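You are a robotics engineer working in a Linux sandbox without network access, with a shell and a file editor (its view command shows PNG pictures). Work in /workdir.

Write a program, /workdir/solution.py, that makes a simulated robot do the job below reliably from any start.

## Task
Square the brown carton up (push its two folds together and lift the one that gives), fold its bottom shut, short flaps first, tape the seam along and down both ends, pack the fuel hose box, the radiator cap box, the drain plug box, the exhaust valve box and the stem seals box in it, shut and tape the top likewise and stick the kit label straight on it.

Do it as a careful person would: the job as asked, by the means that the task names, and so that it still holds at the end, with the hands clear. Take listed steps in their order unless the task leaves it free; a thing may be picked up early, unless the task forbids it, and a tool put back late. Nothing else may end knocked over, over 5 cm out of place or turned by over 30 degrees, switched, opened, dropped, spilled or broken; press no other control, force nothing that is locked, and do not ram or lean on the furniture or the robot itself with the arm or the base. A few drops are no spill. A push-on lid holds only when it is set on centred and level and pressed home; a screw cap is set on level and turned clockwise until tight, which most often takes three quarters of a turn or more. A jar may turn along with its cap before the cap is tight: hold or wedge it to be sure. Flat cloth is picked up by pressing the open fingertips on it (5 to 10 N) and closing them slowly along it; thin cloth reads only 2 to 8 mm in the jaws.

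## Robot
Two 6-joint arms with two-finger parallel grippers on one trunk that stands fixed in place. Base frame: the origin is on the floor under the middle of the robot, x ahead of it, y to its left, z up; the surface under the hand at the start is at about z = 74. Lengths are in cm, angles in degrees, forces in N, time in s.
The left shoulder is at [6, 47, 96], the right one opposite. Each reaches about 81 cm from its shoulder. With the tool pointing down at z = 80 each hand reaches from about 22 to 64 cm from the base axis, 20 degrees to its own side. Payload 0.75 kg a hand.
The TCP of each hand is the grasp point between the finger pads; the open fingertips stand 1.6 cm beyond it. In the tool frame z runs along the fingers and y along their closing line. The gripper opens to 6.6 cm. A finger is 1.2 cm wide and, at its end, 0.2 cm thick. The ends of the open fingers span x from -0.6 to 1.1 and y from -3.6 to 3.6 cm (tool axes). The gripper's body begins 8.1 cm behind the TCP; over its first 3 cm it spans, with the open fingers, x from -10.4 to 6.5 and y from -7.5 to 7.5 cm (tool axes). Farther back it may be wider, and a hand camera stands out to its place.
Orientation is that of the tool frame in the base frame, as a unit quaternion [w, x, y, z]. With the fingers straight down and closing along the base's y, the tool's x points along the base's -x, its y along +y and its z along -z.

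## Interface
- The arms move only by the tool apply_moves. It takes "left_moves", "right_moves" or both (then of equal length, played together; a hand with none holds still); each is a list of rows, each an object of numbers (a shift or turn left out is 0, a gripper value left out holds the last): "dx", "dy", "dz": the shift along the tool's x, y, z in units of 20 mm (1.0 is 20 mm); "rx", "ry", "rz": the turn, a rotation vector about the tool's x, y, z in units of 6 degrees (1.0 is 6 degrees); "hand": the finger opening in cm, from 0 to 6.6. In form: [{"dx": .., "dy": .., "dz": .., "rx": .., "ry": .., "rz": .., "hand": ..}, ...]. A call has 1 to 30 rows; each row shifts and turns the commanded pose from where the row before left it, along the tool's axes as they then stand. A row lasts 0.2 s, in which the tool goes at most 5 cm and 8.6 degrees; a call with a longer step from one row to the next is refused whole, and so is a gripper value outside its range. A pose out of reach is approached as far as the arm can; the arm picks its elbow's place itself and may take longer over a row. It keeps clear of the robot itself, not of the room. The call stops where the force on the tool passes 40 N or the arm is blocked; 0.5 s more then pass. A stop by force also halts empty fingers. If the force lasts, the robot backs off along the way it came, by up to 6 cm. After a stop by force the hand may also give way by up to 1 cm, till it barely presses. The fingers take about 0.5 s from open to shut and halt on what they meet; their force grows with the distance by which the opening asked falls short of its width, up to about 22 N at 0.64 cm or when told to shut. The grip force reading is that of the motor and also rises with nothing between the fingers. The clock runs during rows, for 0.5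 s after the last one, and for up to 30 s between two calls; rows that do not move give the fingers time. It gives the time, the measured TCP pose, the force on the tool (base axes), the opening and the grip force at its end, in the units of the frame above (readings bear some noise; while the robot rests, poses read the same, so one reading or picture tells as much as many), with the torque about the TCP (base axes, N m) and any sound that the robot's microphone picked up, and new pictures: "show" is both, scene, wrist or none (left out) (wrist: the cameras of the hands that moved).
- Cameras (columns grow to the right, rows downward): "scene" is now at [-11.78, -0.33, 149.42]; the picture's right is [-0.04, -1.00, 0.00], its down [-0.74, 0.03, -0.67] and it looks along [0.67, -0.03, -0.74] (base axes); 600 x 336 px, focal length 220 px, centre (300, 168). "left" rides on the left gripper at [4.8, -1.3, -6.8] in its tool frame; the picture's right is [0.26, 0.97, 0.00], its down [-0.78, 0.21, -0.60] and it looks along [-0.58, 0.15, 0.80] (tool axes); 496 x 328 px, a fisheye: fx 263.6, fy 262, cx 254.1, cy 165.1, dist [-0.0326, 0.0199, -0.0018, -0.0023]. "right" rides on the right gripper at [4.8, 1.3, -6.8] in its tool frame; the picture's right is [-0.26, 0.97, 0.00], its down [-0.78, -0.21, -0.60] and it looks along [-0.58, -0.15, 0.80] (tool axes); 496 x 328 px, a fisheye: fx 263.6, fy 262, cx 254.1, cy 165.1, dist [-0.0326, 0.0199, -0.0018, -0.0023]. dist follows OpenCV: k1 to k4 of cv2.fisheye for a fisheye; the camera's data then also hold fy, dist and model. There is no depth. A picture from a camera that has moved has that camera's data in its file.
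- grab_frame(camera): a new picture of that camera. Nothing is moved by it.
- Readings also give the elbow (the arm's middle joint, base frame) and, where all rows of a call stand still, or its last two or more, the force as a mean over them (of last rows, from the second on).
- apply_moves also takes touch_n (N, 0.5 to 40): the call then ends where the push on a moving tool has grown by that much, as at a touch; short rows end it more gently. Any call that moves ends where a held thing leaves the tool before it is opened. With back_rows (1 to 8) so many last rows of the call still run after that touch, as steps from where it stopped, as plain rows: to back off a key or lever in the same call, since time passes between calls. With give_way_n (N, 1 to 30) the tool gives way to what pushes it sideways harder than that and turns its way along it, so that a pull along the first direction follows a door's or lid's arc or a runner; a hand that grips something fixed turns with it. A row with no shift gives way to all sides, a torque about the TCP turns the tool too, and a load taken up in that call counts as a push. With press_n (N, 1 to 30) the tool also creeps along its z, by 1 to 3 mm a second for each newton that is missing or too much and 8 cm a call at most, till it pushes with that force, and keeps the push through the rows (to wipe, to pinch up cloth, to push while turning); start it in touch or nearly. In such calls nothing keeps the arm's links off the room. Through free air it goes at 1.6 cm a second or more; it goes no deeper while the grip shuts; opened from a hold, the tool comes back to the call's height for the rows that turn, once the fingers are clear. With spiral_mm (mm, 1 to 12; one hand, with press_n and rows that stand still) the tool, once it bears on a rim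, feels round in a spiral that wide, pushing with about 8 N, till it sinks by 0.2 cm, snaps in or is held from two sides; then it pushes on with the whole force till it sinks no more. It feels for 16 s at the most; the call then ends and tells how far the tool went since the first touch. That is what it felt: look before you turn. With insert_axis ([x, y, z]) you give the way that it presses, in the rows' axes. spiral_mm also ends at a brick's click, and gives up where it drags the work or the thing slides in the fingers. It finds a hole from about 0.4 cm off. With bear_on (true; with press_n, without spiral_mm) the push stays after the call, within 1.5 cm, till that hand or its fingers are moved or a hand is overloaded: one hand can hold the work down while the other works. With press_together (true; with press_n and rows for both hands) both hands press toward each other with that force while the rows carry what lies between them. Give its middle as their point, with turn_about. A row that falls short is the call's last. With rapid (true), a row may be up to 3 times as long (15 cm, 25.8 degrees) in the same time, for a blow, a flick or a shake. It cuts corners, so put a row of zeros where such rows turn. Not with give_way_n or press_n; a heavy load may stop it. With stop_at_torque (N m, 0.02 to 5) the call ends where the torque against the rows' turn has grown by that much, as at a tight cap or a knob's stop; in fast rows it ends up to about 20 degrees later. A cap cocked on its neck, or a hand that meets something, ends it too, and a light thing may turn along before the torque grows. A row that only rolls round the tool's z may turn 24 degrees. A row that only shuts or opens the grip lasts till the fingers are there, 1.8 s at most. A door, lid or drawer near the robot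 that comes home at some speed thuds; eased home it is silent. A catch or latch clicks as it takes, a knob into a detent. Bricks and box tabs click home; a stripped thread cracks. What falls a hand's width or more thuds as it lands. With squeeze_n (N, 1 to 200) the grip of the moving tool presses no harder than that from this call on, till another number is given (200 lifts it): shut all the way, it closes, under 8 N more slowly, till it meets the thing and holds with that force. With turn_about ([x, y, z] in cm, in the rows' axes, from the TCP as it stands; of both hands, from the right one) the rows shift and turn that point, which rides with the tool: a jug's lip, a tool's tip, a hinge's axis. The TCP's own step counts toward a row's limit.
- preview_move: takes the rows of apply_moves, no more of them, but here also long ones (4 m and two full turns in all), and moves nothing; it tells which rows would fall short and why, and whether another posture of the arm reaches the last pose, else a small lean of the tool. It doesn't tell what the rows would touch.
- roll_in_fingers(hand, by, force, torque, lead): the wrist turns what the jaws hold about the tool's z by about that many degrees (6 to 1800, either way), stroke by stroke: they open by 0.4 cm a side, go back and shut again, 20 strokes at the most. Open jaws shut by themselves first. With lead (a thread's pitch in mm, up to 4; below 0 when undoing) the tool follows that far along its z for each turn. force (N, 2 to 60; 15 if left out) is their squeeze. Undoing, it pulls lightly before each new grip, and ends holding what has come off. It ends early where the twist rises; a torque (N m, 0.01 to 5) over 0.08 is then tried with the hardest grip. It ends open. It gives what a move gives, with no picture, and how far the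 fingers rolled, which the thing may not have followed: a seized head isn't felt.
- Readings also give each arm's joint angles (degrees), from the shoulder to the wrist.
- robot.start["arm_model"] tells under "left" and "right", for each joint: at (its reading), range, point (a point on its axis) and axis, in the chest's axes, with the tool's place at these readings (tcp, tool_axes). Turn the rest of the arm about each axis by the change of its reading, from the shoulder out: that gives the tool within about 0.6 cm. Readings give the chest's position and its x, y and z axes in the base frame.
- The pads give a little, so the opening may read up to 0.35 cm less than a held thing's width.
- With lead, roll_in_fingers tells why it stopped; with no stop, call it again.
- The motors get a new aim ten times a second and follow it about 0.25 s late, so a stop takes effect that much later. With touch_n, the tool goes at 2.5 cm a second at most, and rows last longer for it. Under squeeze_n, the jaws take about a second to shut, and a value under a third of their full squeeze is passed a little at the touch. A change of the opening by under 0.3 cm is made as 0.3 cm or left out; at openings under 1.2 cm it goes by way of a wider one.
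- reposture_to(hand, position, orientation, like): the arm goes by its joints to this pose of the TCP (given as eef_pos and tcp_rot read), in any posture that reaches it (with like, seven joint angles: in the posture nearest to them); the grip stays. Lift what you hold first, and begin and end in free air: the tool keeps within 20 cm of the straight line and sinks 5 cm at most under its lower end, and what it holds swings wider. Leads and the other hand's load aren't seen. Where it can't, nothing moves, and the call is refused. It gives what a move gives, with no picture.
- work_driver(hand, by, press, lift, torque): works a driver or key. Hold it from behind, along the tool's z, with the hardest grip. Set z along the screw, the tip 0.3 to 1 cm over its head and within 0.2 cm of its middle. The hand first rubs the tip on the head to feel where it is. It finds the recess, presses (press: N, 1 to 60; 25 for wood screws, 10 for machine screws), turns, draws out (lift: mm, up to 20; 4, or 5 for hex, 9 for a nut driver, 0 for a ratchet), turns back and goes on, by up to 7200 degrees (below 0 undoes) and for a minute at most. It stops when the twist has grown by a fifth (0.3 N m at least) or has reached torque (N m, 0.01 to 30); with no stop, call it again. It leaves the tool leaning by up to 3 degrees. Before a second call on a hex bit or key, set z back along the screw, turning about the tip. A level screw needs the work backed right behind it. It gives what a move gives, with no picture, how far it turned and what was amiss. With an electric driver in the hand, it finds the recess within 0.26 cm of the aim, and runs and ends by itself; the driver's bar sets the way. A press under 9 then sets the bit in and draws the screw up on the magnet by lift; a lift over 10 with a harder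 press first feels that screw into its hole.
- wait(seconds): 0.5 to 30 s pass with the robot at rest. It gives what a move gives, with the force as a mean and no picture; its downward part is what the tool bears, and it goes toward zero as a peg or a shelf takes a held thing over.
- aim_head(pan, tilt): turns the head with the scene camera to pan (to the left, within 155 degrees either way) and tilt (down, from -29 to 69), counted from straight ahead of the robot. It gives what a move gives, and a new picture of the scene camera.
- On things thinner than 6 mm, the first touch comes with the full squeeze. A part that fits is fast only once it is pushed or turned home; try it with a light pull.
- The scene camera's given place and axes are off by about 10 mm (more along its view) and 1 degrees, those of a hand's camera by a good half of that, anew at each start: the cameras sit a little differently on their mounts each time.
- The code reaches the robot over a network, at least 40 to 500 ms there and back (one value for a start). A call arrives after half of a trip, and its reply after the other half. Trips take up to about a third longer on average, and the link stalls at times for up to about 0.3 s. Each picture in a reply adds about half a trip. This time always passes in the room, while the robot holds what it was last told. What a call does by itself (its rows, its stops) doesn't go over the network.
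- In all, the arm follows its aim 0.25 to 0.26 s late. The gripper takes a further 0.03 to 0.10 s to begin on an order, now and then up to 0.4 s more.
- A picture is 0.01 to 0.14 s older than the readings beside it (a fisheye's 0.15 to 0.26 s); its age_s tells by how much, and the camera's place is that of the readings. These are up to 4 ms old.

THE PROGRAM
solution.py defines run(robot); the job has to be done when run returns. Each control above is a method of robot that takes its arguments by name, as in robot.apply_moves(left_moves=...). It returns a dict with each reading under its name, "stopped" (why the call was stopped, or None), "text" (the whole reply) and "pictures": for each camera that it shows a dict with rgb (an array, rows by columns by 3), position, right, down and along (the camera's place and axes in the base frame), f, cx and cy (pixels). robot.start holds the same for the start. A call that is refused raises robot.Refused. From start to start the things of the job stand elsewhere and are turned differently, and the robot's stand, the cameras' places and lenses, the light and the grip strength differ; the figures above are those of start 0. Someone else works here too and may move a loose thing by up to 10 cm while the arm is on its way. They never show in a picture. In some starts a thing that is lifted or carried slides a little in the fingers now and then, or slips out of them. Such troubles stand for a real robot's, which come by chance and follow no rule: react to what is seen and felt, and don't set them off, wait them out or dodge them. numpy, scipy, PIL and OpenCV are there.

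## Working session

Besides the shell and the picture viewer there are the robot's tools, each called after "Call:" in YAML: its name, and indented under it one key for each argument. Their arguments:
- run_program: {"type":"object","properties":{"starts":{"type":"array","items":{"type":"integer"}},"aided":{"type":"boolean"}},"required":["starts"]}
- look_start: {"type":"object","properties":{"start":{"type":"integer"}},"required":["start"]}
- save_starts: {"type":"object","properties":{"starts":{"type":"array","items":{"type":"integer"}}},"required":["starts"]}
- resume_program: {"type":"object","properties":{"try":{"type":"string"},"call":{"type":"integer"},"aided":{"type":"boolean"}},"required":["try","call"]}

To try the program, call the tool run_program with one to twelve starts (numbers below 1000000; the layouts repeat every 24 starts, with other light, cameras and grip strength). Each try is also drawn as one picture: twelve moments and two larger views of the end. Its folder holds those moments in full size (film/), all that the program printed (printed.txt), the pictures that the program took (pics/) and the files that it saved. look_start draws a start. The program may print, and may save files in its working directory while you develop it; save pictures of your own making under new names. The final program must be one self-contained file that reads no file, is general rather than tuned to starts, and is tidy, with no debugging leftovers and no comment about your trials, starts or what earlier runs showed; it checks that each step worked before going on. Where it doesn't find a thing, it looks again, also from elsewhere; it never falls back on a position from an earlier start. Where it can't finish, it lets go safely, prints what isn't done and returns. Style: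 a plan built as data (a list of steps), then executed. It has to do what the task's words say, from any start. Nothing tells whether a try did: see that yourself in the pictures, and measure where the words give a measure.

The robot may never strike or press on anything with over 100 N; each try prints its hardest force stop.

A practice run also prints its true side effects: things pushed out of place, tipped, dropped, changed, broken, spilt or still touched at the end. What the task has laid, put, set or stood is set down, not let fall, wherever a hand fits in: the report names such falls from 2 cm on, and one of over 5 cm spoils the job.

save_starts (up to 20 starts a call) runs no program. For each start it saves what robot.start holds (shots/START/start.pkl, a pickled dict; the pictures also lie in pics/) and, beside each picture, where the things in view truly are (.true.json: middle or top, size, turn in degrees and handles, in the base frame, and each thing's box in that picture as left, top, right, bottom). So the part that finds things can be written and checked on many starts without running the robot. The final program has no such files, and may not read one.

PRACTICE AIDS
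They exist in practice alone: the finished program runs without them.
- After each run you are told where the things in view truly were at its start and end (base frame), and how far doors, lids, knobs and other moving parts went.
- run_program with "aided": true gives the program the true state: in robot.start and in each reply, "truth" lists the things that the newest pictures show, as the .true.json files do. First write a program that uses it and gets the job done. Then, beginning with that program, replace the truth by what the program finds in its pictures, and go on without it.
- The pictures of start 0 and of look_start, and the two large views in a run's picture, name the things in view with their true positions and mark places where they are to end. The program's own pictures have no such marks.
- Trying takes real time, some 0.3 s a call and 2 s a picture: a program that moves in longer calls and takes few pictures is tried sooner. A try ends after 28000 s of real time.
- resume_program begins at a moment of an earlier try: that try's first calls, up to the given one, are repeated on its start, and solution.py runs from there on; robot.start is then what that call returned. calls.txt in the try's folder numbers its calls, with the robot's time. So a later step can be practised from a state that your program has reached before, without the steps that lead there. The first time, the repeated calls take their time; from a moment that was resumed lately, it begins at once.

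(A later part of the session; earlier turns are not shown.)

```bash
cd /workdir && cat src/core.py src/carton.py
```

```text
import re
from collections import namedtuple
from functools import partial
from itertools import product

import numpy as np
import cv2
from scipy import ndimage
from scipy.spatial import ConvexHull
from scipy.spatial.transform import Rotation

X, Y, Z = np.eye(3)
TABLE = 74.0
HANDS = ('left', 'right')
CAMERAS = ('scene', *HANDS)


class Trouble(Exception):
    """A step did not work."""


def require(fact, complaint):
    if not fact:
        raise Trouble(complaint)


# ---------------------------------------------------------------- geometry

def vec(*v):
    return np.array(v, float)


def unit(v):
    v = np.asarray(v, float)
    return v / np.linalg.norm(v, axis=-1, keepdims=True)


def sin(deg):
    return np.sin(np.radians(deg))


def cos(deg):
    return np.cos(np.radians(deg))


def heading(v):
    return np.degrees(np.arctan2(v[1], v[0]))


def wrap(deg, period=360):
    return (deg + period / 2) % period - period / 2


def rot(axis, deg):
    return Rotation.from_rotvec(unit(axis) * np.radians(deg)).as_matrix()


def turn_vector(R):
    return np.degrees(Rotation.from_matrix(R).as_rotvec())


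def turn_matrix(v):
    return Rotation.from_rotvec(np.radians(v)).as_matrix()


def frame(z, x=None, y=None):
    """The rotation with this z axis whose x (or y) axis is nearest to the one given."""
    z = unit(z)
    if x is None:
        x = np.cross(y, z)
    x = unit(np.asarray(x, float) - z * np.dot(x, z))
    return np.column_stack([x, np.cross(z, x), z])


class Pose:
    """A rigid transform: pose @ pose composes, pose @ points maps points."""

    def __init__(self, p=(0, 0, 0), R=np.eye(3)):
        self.p, self.R = np.array(p, float), np.array(R, float)

    def __matmul__(self, other):
        if isinstance(other, Pose):
            return Pose(self.p + self.R @ other.p, self.R @ other.R)
        return np.asarray(other, float) @ self.R.T + self.p

    def __add__(self, shift):
        return Pose(self.p + shift, self.R)

    def inv(self):
        return Pose(-self.R.T @ self.p, self.R.T)

    def back(self, distance):
        return self + -distance * self.R[:, 2]

    def turned(self, axis, deg, about=None):
        about = self.p if about is None else np.asarray(about, float)
        R = rot(axis, deg)
        return Pose(about + R @ (self.p - about), R @ self.R)

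    def toward(self, other, share):
        turn = turn_vector(self.R.T @ other.R)
        return Pose(self.p + share * (other.p - self.p), self.R @ turn_matrix(share * turn))

    def gap(self, other):
        return np.linalg.norm(self.p - other.p), np.linalg.norm(turn_vector(self.R.T @ other.R))


DOWN = frame(-Z, x=-X)
TIP = 1.6


def tip_at(point, R):
    """The TCP pose that has the fingertips at this point."""
    return Pose(point, R).back(TIP)


# ---------------------------------------------------------------- arms

SHOULDER = {'left': vec(6, 47, 96), 'right': vec(6, -47, 96)}
MIRROR = {'left': -1, 'right': 1}
UPPER_ARM, FOREARM, WRIST_TO_TCP, CRANK = 30.585, 30.0, 19.98, 11.227
JOINT_RANGE = np.array([[-175, 175], [-104, 70], [16, 178], [-175, 175], [-105, 126], [-175, 175]], float)


def joints_for(hand, pose, near=None):
    """The six joint angles for a TCP pose (wrist posture nearest to `near`), or None."""
    wrist = pose.back(WRIST_TO_TCP).p - SHOULDER[hand]
    d = np.linalg.norm(wrist)
    if not 8 < d < UPPER_ARM + FOREARM:
        return None
    swing = heading(wrist)
    lean = heading((wrist[2], np.hypot(*wrist[:2])))
    upper = lean - CRANK - np.degrees(np.arccos((UPPER_ARM**2 + d * d - FOREARM**2) / (2 * UPPER_ARM * d)))
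    fore = lean + np.degrees(np.arccos((FOREARM**2 + d * d - UPPER_ARM**2) / (2 * FOREARM * d)))
    M = (rot(Z, swing) @ rot(Y, fore)).T @ pose.R
    roll, bend, spin = heading(M[:, 2]), np.degrees(np.arccos(np.clip(M[2, 2], -1, 1))), heading((-M[2, 0], M[2, 1]))
    m = MIRROR[hand]
    q = vec(m * swing, upper, fore - upper, m * roll, bend, m * spin)
    if near is not None and abs(wrap(q[3] - near[3])) > 90:
        q[3:] = wrap(q[3] + 180), -bend, wrap(q[5] + 180)
    if near is not None:
        q[[3, 5]] = near[[3, 5]] + wrap(q[[3, 5]] - near[[3, 5]])
    return q


def pose_for(hand, q):
    """The TCP pose at these joint angles."""
    m = MIRROR[hand]
    swing = rot(Z, m * q[0])
    fore = swing @ rot(Y, q[1] + q[2])
    wrist = SHOULDER[hand] + UPPER_ARM * swing @ rot(Y, q[1] + CRANK) @ Z + FOREARM * fore @ Z
    return Pose(wrist, fore @ rot(Z, m * q[3]) @ rot(Y, q[4]) @ rot(Z, m * q[5])).back(-WRIST_TO_TCP)


def swing(hand, start, goal, steps=12):
    """The poses on the way from start to goal when all joints turn evenly."""
    a, b = (joints_for(hand, within_reach(hand, pose)) for pose in (start, goal))
    if a is None or b is None:
        raise Trouble(f'the {hand} hand cannot reach {np.round(goal.p)}')
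    return [pose_for(hand, a + (b - a) * (i + 1) / steps) for i in range(steps)]


def within_reach(hand, pose):
    """The pose, leant about the fingertips as far as it takes to keep the elbow bent."""
    tips = pose.back(-TIP).p
    for lean in range(35):
        leant = pose.turned(np.cross(pose.R[:, 2], tips - SHOULDER[hand]), lean, tips)
        if np.linalg.norm(leant.back(WRIST_TO_TCP).p - SHOULDER[hand]) < 59.5 and joints_for(hand, leant)[1] < 66:
            if lean: LEANS.append((hand, lean))
            return leant
    return pose


def joint_room(q):
    """How many degrees the joints stay off their nearest limit."""
    return -99.0 if q is None else float(min((q - JOINT_RANGE[:, 0]).min(), (JOINT_RANGE[:, 1] - q).min()))


def lifting_steps(hand, a, b):
    """How many steps the shoulder needs to lift a load from one pose to another; stretched out, it is slow."""
    start, end = joints_for(hand, a), joints_for(hand, b)
    if start is None or end is None:
        return 1
    return (start[1] - end[1]) / np.interp(sag_and_friction(hand, start, 1)[0][1], (1.5, 1.9, 2.25), (6, 1.8, 0.5))


def in_step(paths, shift, turn, loaded=()):
    """Cuts the hands' paths into equally many short steps; wide turns go the way that suits the wrist's joints."""
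    steps = {hand: [] for hand in paths}
    for leg in range(1, max(map(len, paths.values()))):
        ends = {hand: (path[min(leg, len(path)) - 1], path[min(leg, len(path) - 1)]) for hand, path in paths.items()}
        needs = [max(np.divide(a.gap(b), (shift, turn))) for a, b in ends.values()] + [lifting_steps(hand, *ends[hand]) for hand in loaded]
        count = max(1, int(np.ceil(max(needs) - 1e-6)))
        for hand, (a, b) in ends.items():
            line = [a.toward(b, (i + 1) / count) for i in range(count)]
            turns = swing(hand, a, b, count) if a.gap(b)[1] > 25 else line
            steps[hand] += [Pose(at.p, turned.R) for at, turned in zip(line, turns)]
    return steps


def sag_and_friction(hand, q, load):
    """Per joint, in degrees: how far gravity bends it off its command, and how far friction holds it back."""
    m = MIRROR[hand]
    fore = rot(Z, m * q[0]) @ rot(Y, q[1] + q[2])
    tool = pose_for(hand, q).R[:, 2]
    levers = vec(sin(q[1] + CRANK), sin(q[1] + q[2]), tool @ rot(Z, m * q[0]) @ X)
    shoulder = levers @ (vec(1.13, 0.68, 0.29) + load * vec(0.29, 0.29, 0.19))
    elbow = levers @ (vec(0, 0.44, 0) + load * vec(0, 0.29, 0.19))
    droop = np.cross(Z, tool)
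    sag = vec(0, shoulder, elbow, 0.4 * m * droop @ fore[:, 2], 0.13 * droop @ fore @ rot(Z, m * q[3]) @ Y, 0)
    return sag, vec(0.15, 0.35 + 0.48 * abs(shoulder), 0.1 + 0.8 * abs(elbow), 0.15, 0.15, 0.15)


class Rig:
    """The robot, driven by absolute poses; the commands lead the soft joints by their sag and friction."""

    def __init__(self, robot):
        self.robot, self.reply = robot, robot.start
        self.load = dict.fromkeys(HANDS, 0.0)
        self.zero = {hand: np.zeros(6) for hand in HANDS}
        self.heard = ''
        self.aim = {hand: self.pose(hand) for hand in HANDS}
        self.sent = dict(self.aim)
        self.lead = {hand: np.zeros(6) for hand in HANDS}

    def rebase(self):
        """Commands both hands anew to where they stand."""
        for hand in HANDS:
            try:
                self.anchor(hand, self.pose(hand), self.joints(hand))
            except self.robot.Refused:
                self.aim[hand], self.sent[hand] = self.pose(hand), self.correction(hand).inv() @ self.pose(hand)

    def correction(self, hand):
        """The motion from where the motors read the hand to where it is."""
        return pose_for(hand, self.joints(hand)) @ pose_for(hand, self.joints(hand) - self.zero[hand]).inv()

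    def pose(self, hand):
        w, x, y, z = self.reply[hand + '_tcp_rot']
        return self.correction(hand) @ Pose(self.reply[hand + '_eef_pos'], Rotation.from_quat([x, y, z, w]).as_matrix())

    def joints(self, hand):
        return np.delete(self.reply[hand + '_joint angles'], 2) + self.zero[hand]

    def force(self, hand):
        return np.array(self.reply[hand + '_force'])

    def opening(self, hand):
        return self.reply[hand + '_gripper_width']

    def lag(self, hand):
        """By how much something holds the hand back from its aim."""
        return self.pose(hand).p - self.aim[hand].p

    def anchor(self, hand, pose, near=None):
        """Goes to a pose in free air by an absolute command, from which later rows count."""
        q = joints_for(hand, pose, near) - self.zero[hand]
        sent = pose_for(hand, q - sag_and_friction(hand, q, self.load[hand])[0])
        x, y, z, w = Rotation.from_matrix(sent.R).as_quat()
        self.reply = self.robot.reposture_to(hand=hand, position=sent.p.tolist(), orientation=[w, x, y, z],
                                             like=np.insert(q, 2, 0).tolist())
        self.aim[hand], self.sent[hand], self.lead[hand] = pose, sent, np.zeros(6)

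    def _command(self, hand, track):
        """The commands that make the hand follow a track of poses."""
        q, commands = joints_for(hand, self.aim[hand], self.joints(hand)), []
        for pose in track:
            before, q = q, joints_for(hand, pose, q)
            if q is not None and abs(q[5]) < 190:
                q[5] = np.clip(q[5], -172.5, 172.5)
            if joint_room(q) < min(2, joint_room(before) - 0.1):
                raise Trouble(f'the {hand} hand cannot reach {np.round(pose.p)} {q}')
            sag, friction = sag_and_friction(hand, q, self.load[hand])
            self.lead[hand] = np.clip(self.lead[hand] + (q - before) / 0.25, -1, 1)
            commands.append(pose_for(hand, q - self.zero[hand] - sag + friction * self.lead[hand]))
        return commands

    def move(self, paths, speed=15.0, spin=35.0, grip=None, rest=0, **options):
        """Leads each hand of `paths` through its poses, in step."""
        paths = {hand: [self.aim[hand]] + [within_reach(hand, pose) for pose in np.atleast_1d(path)] for hand, path in paths.items()}
        tracks = in_step(paths, 0.2 * speed, 0.2 * spin)
        leads = {hand: self._command(hand, tracks[hand]) for hand in paths}
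        commands = in_step({hand: [self.sent[hand]] + lead + lead[-1:] * rest for hand, lead in leads.items()}, 4.8, 8.3,
                           [hand for hand in paths if self.load[hand]])
        rows = {}
        for hand, poses in commands.items():
            poses = [self.sent[hand]] + poses
            rows[hand] = [self._row(a.inv() @ b, (grip or {}).get(hand)) for a, b in zip(poses, poses[1:])]
            self.aim[hand], self.sent[hand] = paths[hand][-1], poses[-1]
        self.heard, openings = '', {hand: self.opening(hand) for hand in paths}
        for first in range(0, len(poses) - 1, 30):
            self.reply = self.robot.apply_moves(**{hand + '_moves': rows[hand][first:first + 30] for hand in rows}, **options)
            self.heard += ' '.join(line for line in self.reply['text'].splitlines() if line.startswith('heard'))
            require(all(float(cm) <= 2 for cm in re.findall(r'short by ([\d.]+) cm', self.reply['text'])), 'a pose is out of reach')
            stop = self.reply['stopped']
            if stop:
                self.rebase()
                row = first + int(re.search(r'row (\d+)', stop)[1])
                done = np.argmin(sum(np.array([sum(pose.gap(commands[hand][row - 1])) for pose in leads[hand]]) for hand in paths))
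                if 'left the tool' in stop:
                    require(grip or all(self.opening(hand) > max(0.1, openings[hand] / 2) for hand in paths), 'the held thing slipped out')
                else:
                    sagged = all(np.hypot(*(self.aim[hand].p - tracks[hand][done].p)[:2]) < 4 for hand in paths)
                    require('blocked;' in stop and sagged and speed > 1.5, f'a move was stopped: {stop}')
                    speed, spin = 1.5, 6
                return self.move({hand: track[done:] for hand, track in tracks.items()}, speed=speed, spin=spin, grip=grip, rest=rest, **options)

    def escape(self, hand, pose):
        """Moves a hand toward a pose, as far as its joints allow."""
        q = joints_for(hand, self.aim[hand], self.joints(hand))
        goal = joints_for(hand, within_reach(hand, pose), q)
        if goal is not None:
            goal = np.clip(goal, *(JOINT_RANGE + (4, -4)).T)
            self.move({hand: [pose_for(hand, q + share * (goal - q)) for share in np.linspace(0.1, 1, 10)]}, speed=8)

    def unwind(self, hand, pose):
        """Brings a hand through free air to a pose, from whatever posture its wrist is in."""
        q = self.joints(hand)
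        if q[4] > 10 and abs(q[[3, 5]]).max() < 160:
            return self.move({hand: swing(hand, self.aim[hand], pose)}, spin=25)
        try:
            self.anchor(hand, pose)
        except self.robot.Refused:
            self.escape(hand, self.aim[hand] + vec(8, 20 * np.sign(SHOULDER[hand][1]), 4))
            self.anchor(hand, pose)

    def press(self, poses, depth, limit, strain):
        """Moves the hands to poses(depth), deeper and deeper till they are held back by `strain`; returns the depth."""
        while True:
            self.move(poses(depth), speed=4)
            held = np.mean([self.lag(hand) @ (pose.p - poses(depth + 1)[hand].p) for hand, pose in poses(depth).items()])
            if held > strain - 0.15 or depth >= limit:
                return depth
            depth = min(limit, depth + strain + 0.15 - max(held, 0))

    def lower(self, hand, pose, doubt):
        """Sets a held thing down at a pose, or where it meets something up to `doubt` higher."""
        self.press(lambda depth: {hand: pose + -depth * Z}, -doubt, 0, 0.7)

    @staticmethod
    def _row(step, opening):
        row = dict(zip(('dx', 'dy', 'dz', 'rx', 'ry', 'rz'), map(float, [*step.p / 2, *turn_vector(step.R) / 6])))
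        return row if opening is None else {**row, 'hand': float(opening)}

    def grip(self, openings, **options):
        self.move({hand: self.aim[hand] for hand in openings}, grip=openings, rest=1, **options)


# ---------------------------------------------------------------- the carton

LENGTH, WIDTH, CARD, FLAP = 24.0, 17.0, 0.35, 8.6
WALLS = ('front', 'right', 'back', 'left')
PAIRS = {'long': ('front', 'back'), 'short': ('left', 'right')}
DECK = 5.08
HINGE_HEIGHT = {'front': DECK, 'back': DECK, 'right': 4.7, 'left': 4.7}
ENDS = {'bottom': -1, 'top': 1}


class Carton:
    """Own axes: x toward the left wall, y from front to back, z from bottom to top; origin in the middle."""

    def __init__(self, pose, square=90.0, flaps=None):
        self.pose, self.square = pose, square
        self.flaps = {(wall, end): 0.0 for wall in WALLS for end in ENDS} | (flaps or {})

    def wall(self, name):
        """Own-axes middle, direction along, outward normal and length of a wall."""
        side = vec(-cos(self.square), sin(self.square), 0)
        middle, along, length = {'front': (-side * WIDTH / 2, X, LENGTH), 'back': (side * WIDTH / 2, -X, LENGTH),
                                 'left': (X * LENGTH / 2, side, WIDTH), 'right': (-X * LENGTH / 2, -side, WIDTH)}[name]
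        out = vec(along[1], -along[0], 0)
        return middle + out * CARD / 2, along, out, length

    def flap(self, name, end):
        """Own-axes middle of the hinge, direction along it, direction to the free edge and length of a flap."""
        middle, along, out, length = self.wall(name)
        angle = self.flaps[name, end]
        return middle + Z * ENDS[end] * HINGE_HEIGHT[name], along, Z * ENDS[end] * cos(angle) - out * sin(angle), length - 0.45

    def blocks(self):
        panels = []
        for name in WALLS:
            middle, along, out, length = self.wall(name)
            panels.append([middle, along * (length + 0.2) / 2, Z * HINGE_HEIGHT[name], out * CARD / 2])
            for end in ENDS:
                hinge, _, way, breadth = self.flap(name, end)
                face = out * way[2] - Z * (way @ out)
                panels.append([hinge + way * FLAP / 2, along * breadth / 2, way * FLAP / 2, face * CARD / 2])
        return placed(self.pose, np.array(panels))

    @property
    def end(self):
        """The end that is up."""
        return 'top' if self.pose.R[2, 2] > 0 else 'bottom'

    @property
    def stands(self):
        return bool(abs(self.pose.R[2, 2]) > 0.7)

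    def upper(self, kind):
        return [self.flaps[wall, self.end] for wall in PAIRS[kind]]

    def long_wall(self, hand):
        """The long wall on this hand's side."""
        return 'front' if (hand == 'left') == (self.end == 'top') else 'back'

    def folded(self, angles):
        return Carton(self.pose, self.square, self.flaps | {(wall, self.end): angle for wall, angle in angles.items()})

    def varied(self, values):
        """The carton slid, turned, skewed and with its upper flaps folded by these values, resting on the table."""
        carton = self.folded({wall: self.flaps[wall, self.end] + more for wall, more in zip(WALLS, values[4:])})
        carton.pose, carton.square = self.pose.turned(Z, values[2]) + (*values[:2], 0), self.square + values[3]
        heights = carton.blocks()[:, :, 2]
        carton.pose.p[2] += TABLE - min(heights[:, 0] - np.abs(heights[:, 1:]).sum(1))
        return carton

    def carried(self, motion):
        """The carton after a rigid motion; opposite walls are alike, so the left one is kept on the left."""
        pose = motion @ self.pose
        if pose.R[:, 0] @ vec(-1, 1, 0) > -0.1:
            return Carton(pose, self.square, self.flaps)
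        opposite = dict(zip(WALLS, WALLS[2:] + WALLS[:2]))
        return Carton(pose @ Pose(R=rot(Z, 180)), self.square, {(opposite[wall], end): angle for (wall, end), angle in self.flaps.items()})
```

```bash
cd /workdir && cat src/dbg.py && cat ed.py && cat v/x_inject.py && cat lg.sh sum.sh
```

```text
from scipy.optimize import least_squares
import pickle, glob, os, sys, types, copy, traceback
np.set_printoptions(precision=1, suppress=True, linewidth=200)
KNOWN = ('stopped','text','clock','truth','pictures','chest position','chest axes','head pan, tilt','stops so far')
def rep(g, tag, hands=HANDS):
    print(tag, end=' ')
    for h in ([hands] if isinstance(hands,str) else hands):
        print(f'{h[0]} e', g.lag(h).round(1), 'F', g.force(h).round().astype(int), 'w%.1f' % g.opening(h), end='  ')
    print(g.heard, g.reply['stopped'] or '')
def truth(g):
    return {n.replace('brown carton ', ''): t for n, t in g.robot.truth.items()}
def snap(g, *cams):
    for c in cams or ('scene',): g.robot.grab_frame(camera=c)
def _key(r): return (r['clock'], tuple(r['left_eef_pos']), tuple(r['right_eef_pos']))
class Spy:
    def __init__(s, robot):
        s._r = robot; s.start = s.last = robot.start; s.Refused = robot.Refused; s.n = 0; s.job = None; s.step = 0
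        s.truth = {t['name']: t for t in robot.start.get('truth', [])}
    def __reduce__(s): return (int, ())
    def dump(s):
        with open('state3.pkl', 'ab') as f: pickle.dump((_key(s.last), s.n, s.step, s.truth, pickle.dumps(s.job)), f)
    def __getattr__(s, name):
        f = getattr(s._r, name)
        def call(**kw):
            was = s.last; r = f(**kw); s.n += 1
            if 'left_eef_pos' in r: s.last = r
            PICS.update(r.get('pictures') or {})
            if r.get('stopped') and not ('left the tool' in r['stopped'] and 'fold_short_flaps' in [l.name for l in traceback.extract_stack()]):
                print('   !! stop at call', s.n, r['stopped'][11:75])
                if 'blocked' in r['stopped']:
                    h = 'left' if 'left hand' in r['stopped'] else 'right'; n = int(re.search(r'row (\d+)', r['stopped'])[1])
                    if len(kw[h + '_moves']) < 30:
                        P = s.job.rig.sent[h]; L = [P.p]
                        for w in kw[h + '_moves'][::-1]: P = P @ Pose(2 * vec(w['dx'], w['dy'], w['dz']), turn_matrix(6 * vec(w['rx'], w['ry'], w['rz']))).inv(); L.insert(0, P.p)
                        print('     cmd', *L[max(0, n - 4):n + 1], 'was', was[h + '_eef_pos'], 'is', r[h + '_eef_pos'], r[h + '_force'], round(r['clock'] - was['clock'], 1))
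            if 'short' in r.get('text', ''): print('   !! short at call', s.n, [l[-110:] for l in r['text'].split('\n') if 'short' in l])
            new = {t['name']: t for t in r.get('truth', [])}
            if sum('carton' in n for n in new) >= 4: s.truth = {n: t for n, t in s.truth.items() if 'carton' not in n}
            s.truth.update(new)
            return r
        return call
def mark(job, name=''):
    spy = job.rig.robot; spy.dump(); print(f'@{spy.n} t{spy.last["clock"]:.0f} {name}')
def states(fn):
    with open(fn, 'rb') as f:
        while True:
            try: yield pickle.load(f)
            except EOFError: break
def picklable():
    m = types.ModuleType('sol'); m.__dict__.update(globals()); sys.modules['sol'] = m
    for v in list(globals().values()):
        if isinstance(v, type) and v.__module__ == Spy.__module__ and v is not Spy: v.__module__ = 'sol'
def run(robot):
    picklable()
    spy = Spy(robot); job = None
    if robot.start['clock'] > 0:
        k = _key(robot.start); best = None
        for fn in sorted(glob.glob('../*/state3.pkl'))[::-1][:400]:
            for e in states(fn):
                d = abs(e[0][0] - k[0]) * 0.01 + np.abs(np.array(e[0][1:]) - np.array(k[1:])).sum()
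                if best is None or d < best[0] - 1e-9: best = (d, e, fn)
            if best and best[0] < 1e-6: break
        print('resumed', best[0], best[1][1:3], best[2])
        _, spy.n, spy.step, spy.truth, blob = best[1]; job = pickle.loads(blob); job.rig.robot = spy
    spy.job = job = job or Job(spy); job.__dict__.setdefault('bare', set(TAPE_RUNS))
    if JUMP: spy.step = [f[0].startswith(JUMP) for f in FLAT].index(True)
    fails = {}; prepare(job)
    def where(e): return ' '.join(f'{l.name}:{l.lineno}' for l in traceback.extract_tb(e.__traceback__) if l.name not in ('run', 'require', 'move', 'call', '_traced', '_traced2', '_command'))
    try:
        while spy.step < len(FLAT) and not any(f[0].startswith(UNTIL) for f in FLAT[:spy.step + 1]):
            name, first, action, *args = FLAT[spy.step]
            try: action(job, *args); spy.step += 1; mark(job, name)
            except (Trouble, spy.Refused) as e:
                print('TROUBLE', where(e), str(e)[:110]); fails[first] = fails.get(first, 0) + 1
                part = PLAN[int(name.split()[0])]; done = False
                for _ in range(2):
                    try: withdraw(job); done = bool(part.done and part.done(job)); break
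                    except (Trouble, spy.Refused) as e: print('TROUBLE', where(e), str(e)[:110])
                spy.step = first + done * len(part.steps); mark(job, 'withdrawn')
                if not done and fails[first] >= TRIES: print('GAVE UP'); return
        extra(job); print('DONE')
    except Exception: print('CRASH', traceback.format_exc()[-900:])
    finally: print('END call', spy.n, ' ' * 3000)
FLAT = []; TRIES = 3
for _i, (_, _steps, _) in enumerate(PLAN): FLAT += [(f'{_i} {s[0].__name__}' + ''.join(' ' + a for a in s[1:] if isinstance(a, str)), len(FLAT), *s) for s in _steps]

def true_carton(g):
    T = truth(g) if not isinstance(g, dict) else g
    sq = [T[w + ' wall']['now'] if w != 'back' else 180 - T['back wall']['now'] for w in WALLS if w + ' wall' in T]
    fl = {(w, e): T[f'{w} {e} flap']['now'] for w in WALLS for e in ENDS if f'{w} {e} flap' in T}
    c = Carton(Pose(), sq[0] if sq else 90, fl); A = []; B = []
    if 'brown carton' in T: A.append(c.wall('front')[0]); B.append(T['brown carton']['centre'])
    for w in WALLS:
        if w + ' wall' in T: A.append(c.wall(w)[0]); B.append(T[w + ' wall']['centre'])
    for (w, e) in fl:
        h, al, d, _ = c.flap(w, e); t = T[f'{w} {e} flap']
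        A += [h, h + d * FLAP / 2]; B += [t['pivot'], t['centre']]
    if len(A) < 4: return None
    A = np.array(A); B = np.array(B)
    R = Rotation.align_vectors(B - B.mean(0), A - A.mean(0))[0].as_matrix()
    c.pose = Pose(B.mean(0) - R @ A.mean(0), R); c.res = np.abs(c.pose @ A - B).max(); c.seen = fl; c.sq_seen = bool(sq)
    return c
def cstr(c):
    seen = getattr(c, 'seen', c.flaps)
    f = lambda e: ' '.join(f'{w[0]}{c.flaps[w, e]:.0f}' for w in WALLS if (w, e) in seen and abs(c.flaps[w, e]) > 2)
    return f'p {c.pose.p} yaw {heading(c.pose.R[:,0]):.0f} tilt {np.degrees(np.arccos(np.clip(c.pose.R[2,2],-1,1))):.0f} sq {c.square:.0f} B[{f("bottom")}] T[{f("top")}]'
def tr(g, *names):
    snap(g); T = truth(g); c = true_carton(g)
    s = cstr(c) if c else 'no carton'
    for n in names:
        if n in T: s += f' | {n[:8]} ' + ' '.join(str(v) for k, v in T[n].items() if k in ('centre', 'yaw', 'tilt'))
    print('     T:', s)
def true_gun(g, guess):
    t=truth(g).get('red tape gun')
    if not t: return None
    def f(x):
        P=Pose(guess.p+x[:3],turn_matrix(x[3:])@guess.R)
        m=-P.R[:,1]
        return np.r_[P@[5,14.1,0]-t['centre'],P@[3.3,23.4,0]-t['handles'][0],0.1*wrap(heading(m)-t['yaw'])*np.hypot(*m[:2]),0.1*(np.degrees(np.arccos(min(1,P.R[2,2])))-t['tilt']),x[3:]*0.002]
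    x=least_squares(f,np.zeros(6)+.01).x
    return Pose(guess.p+x[:3],turn_matrix(x[3:])@guess.R)
def true_pose(g, name):
    t = truth(g).get(name)
    return t and Pose(t['centre'], rot(Z, t['yaw']))
def record(g, kind, arg, *cams):
    pics = {c: g.robot.grab_frame(camera=c)['pictures'][c] for c in cams}
    who = [l.name for l in traceback.extract_stack()]; who = who[who.index('run') + 1]
    with open('rec.pkl', 'ab') as f:
        pickle.dump(dict(kind=kind, who=who, n=g.robot.n, arg=arg, pics=pics, truth=truth(g), reply={k: v for k, v in g.reply.items() if k not in ('pictures', 'truth')}), f)
def merged_carton(g, guess):
    c = true_carton(g); seen = dict.fromkeys(c.flaps, np.nan) | c.seen
    c = Carton(c.pose, c.square, seen).carried(Pose()); guess = min(np.atleast_1d(guess), key=lambda o: o.pose.gap(c.pose)[1])
    c.flaps = {k: guess.flaps[k] if np.isnan(v) else v for k, v in c.flaps.items()}
    return c
UNTIL = 'zzz'; JUMP = ''
def extra(job): pass
def prepare(job): pass
TRACE = {}
_move = Rig.move
LEANS = []
def _traced(s, paths, **k):
    try: return _traced2(s, paths, **k)
    finally:
        if LEANS and max(l for h, l in LEANS) > 25: print('   lean', max(LEANS, key=lambda e: e[1]), [f'{l.name}:{l.lineno}' for l in traceback.extract_stack()][-2], file=sys.__stdout__ if 'dry' in sys.argv[0] else None)
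        LEANS.clear()
        names = [l.name for l in traceback.extract_stack()]
        if any(n.startswith(('tape_', 'tear_')) for n in names):
            HEARD.append(s.heard.replace('heard:', '').replace('rip', 'r').replace('snap', 'S').replace(',', '').replace(' ', '') + '|' * (k.get('speed') == 3))
        elif s.heard or max(max(np.linalg.norm(s.lag(h)) / LOUD, np.linalg.norm(s.force(h)) / 32) for h in paths) > 0.9: rep(s, '  ' + [f'{l.name}:{l.lineno}' for l in traceback.extract_stack() if l.name not in ('press', '_pressed', 'grip', 'approach', 'roll', 'lower', 'brace')][-2], list(paths))
HEARD = []; LOUD = 3.3
_sight = sight_roller
def roller_text(job):
    s = job.rig; c = true_carton(s); Q = deck(c).inv() @ true_gun(s, s.pose('right') @ job.hold.inv())
    return Q.p, deck(c), f'ln{heading((Q.R[2, 1], Q.R[0, 1])):.0f} c{(c.pose.p - job.bench.p) @ job.bench.R[:, :2]}'
def sight_roller(job, point, inward):
    m = _sight(job, point, inward); s = job.rig; k = [i for i in range(3) if not inward[i]]; est = deck(job.carton).inv() @ m; t = 'est %s' % est[k]
    if getattr(s.robot, 'truth', None): p, top, t = roller_text(job); t = f'{p} e{(est - p)[k]} {t}'
    HEARD.append(f' {t} lag %.1f ' % -(s.lag('right') @ deck(job.carton).R @ inward))
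    return m
_stroke = stroke
def stroke(job, *a):
    try: _stroke(job, *a)
    finally: print('  tape', ''.join(HEARD)); HEARD.clear()
def _traced2(s, paths, **k):
    who = [l.name for l in traceback.extract_stack() if l.name in TRACE]
    if not who or k.get('rest'): return _move(s, paths, **k)
    every = TRACE[who[-1]]; paths = {h: p if isinstance(p, list) else [p] for h, p in paths.items()}
    for i in range(0, max(map(len, paths.values())), every):
        part = {h: p[i:i + every] for h, p in paths.items() if len(p) > i}
        ok = _move(s, part, **k); hd = s.heard; snap(s); c = true_carton(s)
        print(f'#{s.robot.n}', ' '.join(f'{h[0]}{s.lag(h).round(1)}' for h in part), hd, watch(s, c))
    return True
Rig.move = _traced
def watch(g, c):
    job = g.robot.job
    if g.load['right'] and hasattr(job, 'hold') and c:
        P = true_gun(g, g.pose('right') @ job.hold.inv()); Q = deck(c).inv() @ P
        return f'roller {Q.p} lean {heading((Q.R[2,1], Q.R[0,1])):.0f} c {c.pose.p[:2]} ' + cstr(c).split(' sq ')[1]
    return cstr(c) if c else ''
import re,sys
def put(fn, text, before=None):
    """Replaces the top-level defs in `text` by name, or inserts them before `before`."""
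    s=open(fn).read()
    for block in re.split(r'\n(?=def |class )', '\n'+text.strip('\n'))[1:]:
        name=re.match(r'(def|class) \w+[(:]',block).group(0); block=block.rstrip('\n')+'\n'
        m=re.search(r'^'+re.escape(name)+r'.*\n(?:(?:[ ].*)?\n)*',s,re.M)
        if m: s=s[:m.start()]+block+('\n\n' if m.end()<len(s) else '')+s[m.end():]
        elif before: i=s.index('\n'+before)+1; s=s[:i]+block+'\n\n'+s[i:]
        else: s=s.rstrip('\n')+'\n\n\n'+block
    open(fn,'w').write(s)
def sub(fn,*pairs):
    s=open(fn).read()
    for a,b in zip(pairs[::2],pairs[1::2]):
        assert s.count(a)>=1,('missing',a); s=s.replace(a,b)
    open(fn,'w').write(s)
S='/workdir/src/steps.py'; C='/workdir/src/core.py'
EY='/workdir/src/eyes.py'; V='/workdir/src/vision.py'; K='/workdir/src/carton.py'; D='/workdir/src/dbg.py'; ET='/workdir/src/eyes_true.py'
def chosen(job): return any(np.hypot(*(job.label.p[:2] - p)) < 1.5 for p in [(53.5, -50.5), (56.4, -36.2)])
def _turn(job):
    if chosen(job) and job.__dict__.get('inj') != job.carton.end:
        b = job.bench; job.bench = b.turned(Z, 8) + vec(4, 3, 0)
        try: return turn_for_taping(job)
        finally: job.bench = b
    turn_for_taping(job)
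def _hold(job):
    if chosen(job) and job.__dict__.get('inj') != job.carton.end:
        job.inj = job.carton.end; raise Trouble('injected')
    hold_seam(job)
FLAT = [(n, f, {turn_for_taping: _turn, hold_seam: _hold}.get(a, a), *r) for n, f, a, *r in FLAT]
#!/bin/bash
# lg.sh RUN FROM [N]: the log from the first line matching FROM
sed -n "/$2/,\$p" /workdir/runs/$1/printed.txt | cut -c1-${W:-190} | sed 's/ *$//; s/  */ /g; s/\[ /[/g; s/; the comm.*//; s/a move was stopped.*//' | uniq | head -${3:-25}
#!/bin/bash
# sum.sh [RUN]: troubles and the last mark of each try
cd /workdir; N=${1:-$(ls runs | tail -1 | cut -d_ -f1)}
for R in $(ls -dv runs/${N}_*); do echo "== ${R:5} $(grep '^@' $R/printed.txt | grep -v withdrawn | tail -1)"; grep -E "^TROUBLE|^Trouble|^Not done|^The job|CRASH|DONE|Error|!! |label off${2:+|$2}" $R/printed.txt | sed 's/  */ /g; s/; the comm.*//; s/a move was stopped.*//; s/the force on the tool passed its limit at/F/' | cut -c1-130 | head -${L:-8}; done
```

```bash
cd /workdir && ./lg.sh 116_start8 "resumed" 40; echo; ./lg.sh 115_start8 "stand_up" 25; echo; ./lg.sh 115_start11 "stand_up" 25; echo;  ./lg.sh 115_start13 "stand_up" 18
```

```text
resumed 0.14099999999999102 (163, 7) ../115_start8/state3.pkl
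#165 l[-0.2 0.1 0.2] r[0. -0.1 0.2] p [36.1 -7.5 87.6] yaw 141 tilt 180 sq 86 B[] T[]
#167 l[-0.4 0.2 0.1] r[0.1 -0.1 0.1] p [36.1 -7.5 87.6] yaw 141 tilt 180 sq 86 B[] T[]
 T: p [36.1 -7.5 87.6] yaw 141 tilt 180 sq 86 B[] T[]
#170 l[-0.3 0.3 0.1] r[0.3 -0.2 -0.3] p [36.1 -7.5 87.6] yaw 141 tilt 180 sq 86 B[] T[]
#172 l[-0.6 0.1 0.2] r[0.5 -0.5 -0.1] p [36.1 -7.6 87.6] yaw 141 tilt 180 sq 85 B[r8 l10] T[]
#174 l[-0.7 0.1 0.2] r[0.8 -0.7 -0. ] p [35.8 -7.8 87.6] yaw 162 tilt 180 sq 65 B[f-4 r10 l14] T[]
#176 l[-0.5 0.2 0.2] r[0.4 -0.4 0. ] p [36. -7.6 87.6] yaw 175 tilt 180 sq 46 B[f-4 r4 l8] T[]
#178 l[-0.4 0.2 0.3] r[0.3 -0.3 0.1] p [36.2 -7.5 87.6] yaw 180 tilt 180 sq 39 B[f-3 r3 l6] T[]
#180 l[-0.5 0.2 0.4] r[0.4 -0.2 0.1] p [36.2 -7.4 87.6] yaw -177 tilt 180 sq 36 B[f-3 r2 l5] T[]
#182 l[-0.4 0.1 0.4] r[0.3 -0.1 0.1] p [36.2 -7.5 87.6] yaw -175 tilt 180 sq 34 B[f-3 r2 l5] T[]
#184 l[-0.3 0.1 0.3] r[0.3 -0.1 0.2] p [36.2 -7.3 87.6] yaw -173 tilt 180 sq 33 B[f-3 l5] T[]
#186 l[-0.1 -0.2 1.5] r[0.5 0. 1.8] p [36.2 -7.3 87.6] yaw -173 tilt 180 sq 33 B[f-2 l4] T[]
#188 l[-0.2 -0.5 2.3] r[0.8 0.1 2.6] p [36.2 -7.4 87.6] yaw -173 tilt 180 sq 32 B[f-2 l4] T[]
#192 l[-0.3 0.2 0.2] r[0.2 -0.3 0.2] p [36.5 -7.2 87.8] yaw -168 tilt 179 sq 37 B[f-2 l4] T[]
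#194 l[-0.2 0.1 0.3] r[0.2 -0.2 0. ] p [37.2 -7.6 88. ] yaw -170 tilt 177 sq 44 B[l4] T[]
#196 l[-0.2 0. 0.3] r[0.1 -0.1 0. ] p [37.6 -8.1 87.6] yaw -170 tilt 180 sq 51 B[l4] T[]
#198 l[-0.1 0.1 0.3] r[0.2 -0. 0.3] p [37.6 -8.1 87.6] yaw -170 tilt 180 sq 51 B[l4] T[]
 T: p [37.6 -8.1 87.6] yaw -170 tilt 180 sq 51 B[l4] T[] EYE [2.3 -1.5 0.1 0.5 28.5 22.9 -8.6 -0.5 84.2] -5.75
TROUBLE fold_short_flaps:1219 the short flaps do not stay folded
CRASH Traceback (most recent call last):
 File "solution.py", line 1823, in run
 try: action(job, *args); spy.step += 1; mark(job, name)
 ~~~~~~^^^^^^^^^^^^
 File "solution.py", line 1219, in fold_short_flaps
 require(min(job.see_carton().upper('short')) > 35, 'the short flaps do not stay folded')
 ~~~~~~~^^^^^^^^^^^^^^^^^^^^^^^^^^^^^^^^^^^^^^^^^^^^^^^^^^^^^^^^^^^^^^^^^^^^^^^^^^^^^^^^^
 File "solution.py", line 24, in require
 raise Trouble(complaint)
sol.Trouble: the short flaps do not stay folded

During handling of the above exception, another exception occurred:

Traceback (most recent call last):
 File "solution.py", line 1828, in run
 try: withdraw(job); done = bool(part.done and part.done(job)); break
 ~~~~~~~~^^^^^
 File "solution.py", line 1932, in withdraw
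 def withdraw(job): raise KeyError
 ^^^^^^^^^^^^^^

@143 t294 2 stand_up
 T: p [37.9 2.8 87.6] yaw 89 tilt 180 sq 42 B[] T[]
 T: p [38.4 2.9 87.6] yaw 90 tilt 180 sq 85 B[] T[]
@153 t314 2 true_up
 T: p [38.4 2.9 87.6] yaw 90 tilt 180 sq 85 B[] T[]
 T: p [36.1 -7.5 87.6] yaw 141 tilt 180 sq 86 B[] T[]
@163 t332 3 turn_for_taping
 T: p [36.1 -7.5 87.6] yaw 141 tilt 180 sq 86 B[] T[]
 T: p [37.1 -8. 87.6] yaw -172 tilt 180 sq 53 B[r2 l4] T[] EYE [0.7 -1.8 0. 2.7 32.8 24. -48.9 -0.6 84. ] -35.56
TROUBLE fold_short_flaps:1219 the short flaps do not stay folded
 T: p [37.1 -8. 87.6] yaw -172 tilt 180 sq 53 B[r2 l4] T[] EYE [1.1 -1.7 0.1 1.8 33.4 24.3 -49.2 -0.2 76.5] 11.41
 T: p [37.1 -8. 87.6] yaw -172 tilt 180 sq 53 B[r2 l4] T[] EYE [1.1 -1.7 0.1 1.8 33.5 24.2 -49.1 -0.2 76.2] 10.83
@186 t401 withdrawn
 T: p [37.1 -8. 87.6] yaw -172 tilt 180 sq 53 B[r2 l4] T[] EYE [1.1 -1.7 0.1 1.8 33.6 24.1 -50. -0. 75.7] 8.96
 T: p [37.1 -8. 87.6] yaw -172 tilt 180 sq 53 B[r2] T[] EYE [1.1 -1.7 0. 1.6 33.5 24. -49.8 -0.1 0. ] 5.6
TROUBLE _turn:1937 turn_for_taping:1263 see_carton:915 search:901 the carton is not to be seen
TROUBLE withdraw:1711 see_carton:915 search:901 the carton is not to be seen
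@235 t548 withdrawn
TROUBLE _turn:1937 turn_for_taping:1248 see_carton:915 search:901 the carton is not to be seen
TROUBLE withdraw:1711 see_carton:915 search:901 the carton is not to be seen
@272 t653 withdrawn
GAVE UP
END call 272

@128 t260 2 stand_up
 T: p [36.2 1.7 87.6] yaw 89 tilt 180 sq 48 B[] T[]
 T: p [36.4 1.2 87.6] yaw 88 tilt 180 sq 87 B[] T[]
@138 t280 2 true_up
 T: p [36.4 1.2 87.6] yaw 88 tilt 180 sq 87 B[] T[]
 T: p [35.4 -7.4 87.6] yaw 140 tilt 180 sq 86 B[] T[]
@148 t297 3 turn_for_taping
 T: p [35.4 -7.4 87.6] yaw 140 tilt 180 sq 86 B[] T[]
 fold_short_flaps:1213 l e [0.6 -0.4 3.4] F [-3 9 16] w6.6 r e [0.5 0.1 3.4] F [2 -3 20] w6.6
 fold_short_flaps:1214 l e [1.7 -0.5 4.9] F [5 6 27] w6.6 r e [0.5 1.1 4.8] F [0 -2 34] w6.6
 fold_short_flaps:1216 l e [0.3 -0.7 4.1] F [-3 3 26] w1.6 r e [1.2 -0.1 3.5] F [2 -5 18] w1.6
 T: p [36.2 -7.3 87.6] yaw 142 tilt 180 sq 87 B[f-2 r61 b-4 l64] T[] EYE [0.2 -0. 0. 0.1 -0.2 0.4 37. -0.2 -0.4] 115.27
@157 t317 3 fold_short_flaps
 !! stop at call 159 row 10 (left hand): the arm was blocked (hand on something outsi
 cmd [39.8 -2.1 99.8] [39.2 -2.9 98.8] [38.6 -3.6 97.7] [38.3 -4.1 96.5] [38.1 -4.3 95.1] was [45.07, 4.86, 100.97] is [46.85, 3.18, 96.64] [-1.3, 3.7, -2.2] 2.5
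TROUBLE push_long_flaps:1652 
 T: p [39.4 -4.1 87.6] yaw 141 tilt 180 sq 88 B[r61 l64] T[] EYE [0.1 -0.1 0.1 0.4 -0.2 0.7 37.8 -1. -0.4] 151.6
 T: p [39.4 -4.1 87.6] yaw 141 tilt 180 sq 88 B[r61 l64] T[] EYE [0.1 -0.1 0.1 0.3 0. 1. 50.5 -0.9 -0.6] 168.07
@172 t349 withdrawn
 T: p [39.4 -4.1 87.6] yaw 141 tilt 180 sq 88 B[r61 l64] T[] EYE [0.1 -0.1 0.1 0.3 0. 1.1 50. -0.9 -0.6] 167.94
 T: p [39.4 -4.1 87.6] yaw 141 tilt 180 sq 88 B[r61 l64] T[] EYE [0.2 -0. 0. 0.1 -0.4 0.3 50. -0.5 -0.6] 159.33
 T: p [36.1 -8. 87.6] yaw 139 tilt 180 sq 87 B[r61 l64] T[] EYE [0.2 0. 0. 0.1 -0.4 -0.1 49.6 -0.1 -0.5] 147.56
@182 t374 3 turn_for_taping
@182 t374 3 fold_short_flaps
 !! stop at call 184 row 10 (left hand): the arm was blocked (hand on something outsi

@121 t251 2 stand_up
 T: p [35.6 1.8 87.6] yaw 90 tilt 180 sq 47 B[] T[]
 T: p [34.2 1.5 87.6] yaw 96 tilt 180 sq 83 B[] T[]
 T: p [34.1 1.4 87.6] yaw 96 tilt 180 sq 88 B[] T[]
@140 t289 2 true_up
 T: p [34.1 1.4 87.6] yaw 96 tilt 180 sq 88 B[] T[]
 T: p [35. -7.9 87.6] yaw 139 tilt 180 sq 87 B[] T[]
@150 t306 3 turn_for_taping
 T: p [35. -7.9 87.6] yaw 139 tilt 180 sq 87 B[] T[]
 T: p [34.7 -7.8 87.6] yaw 139 tilt 180 sq 88 B[r86 l86] T[]
@159 t327 3 fold_short_flaps
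 T: p [34.7 -7.5 87.6] yaw 144 tilt 180 sq 90 B[f90 b90 l90] T[]
@163 t337 3 push_long_flaps
 T: p [34.5 -7.7 87.6] yaw 144 tilt 180 sq 90 B[f90 b90 l90] T[f4 b-3]
@169 t353 3 hold_seam
 EYE near_gun [1.1 0.5 0. 0.5] 0.76
@176 t378 3 take_gun
 tape [-13.5 0.2 -6.5] e[0.5 -0.1] ln-25 c[-0.1 0.5] lag 1.5 r|rr
```

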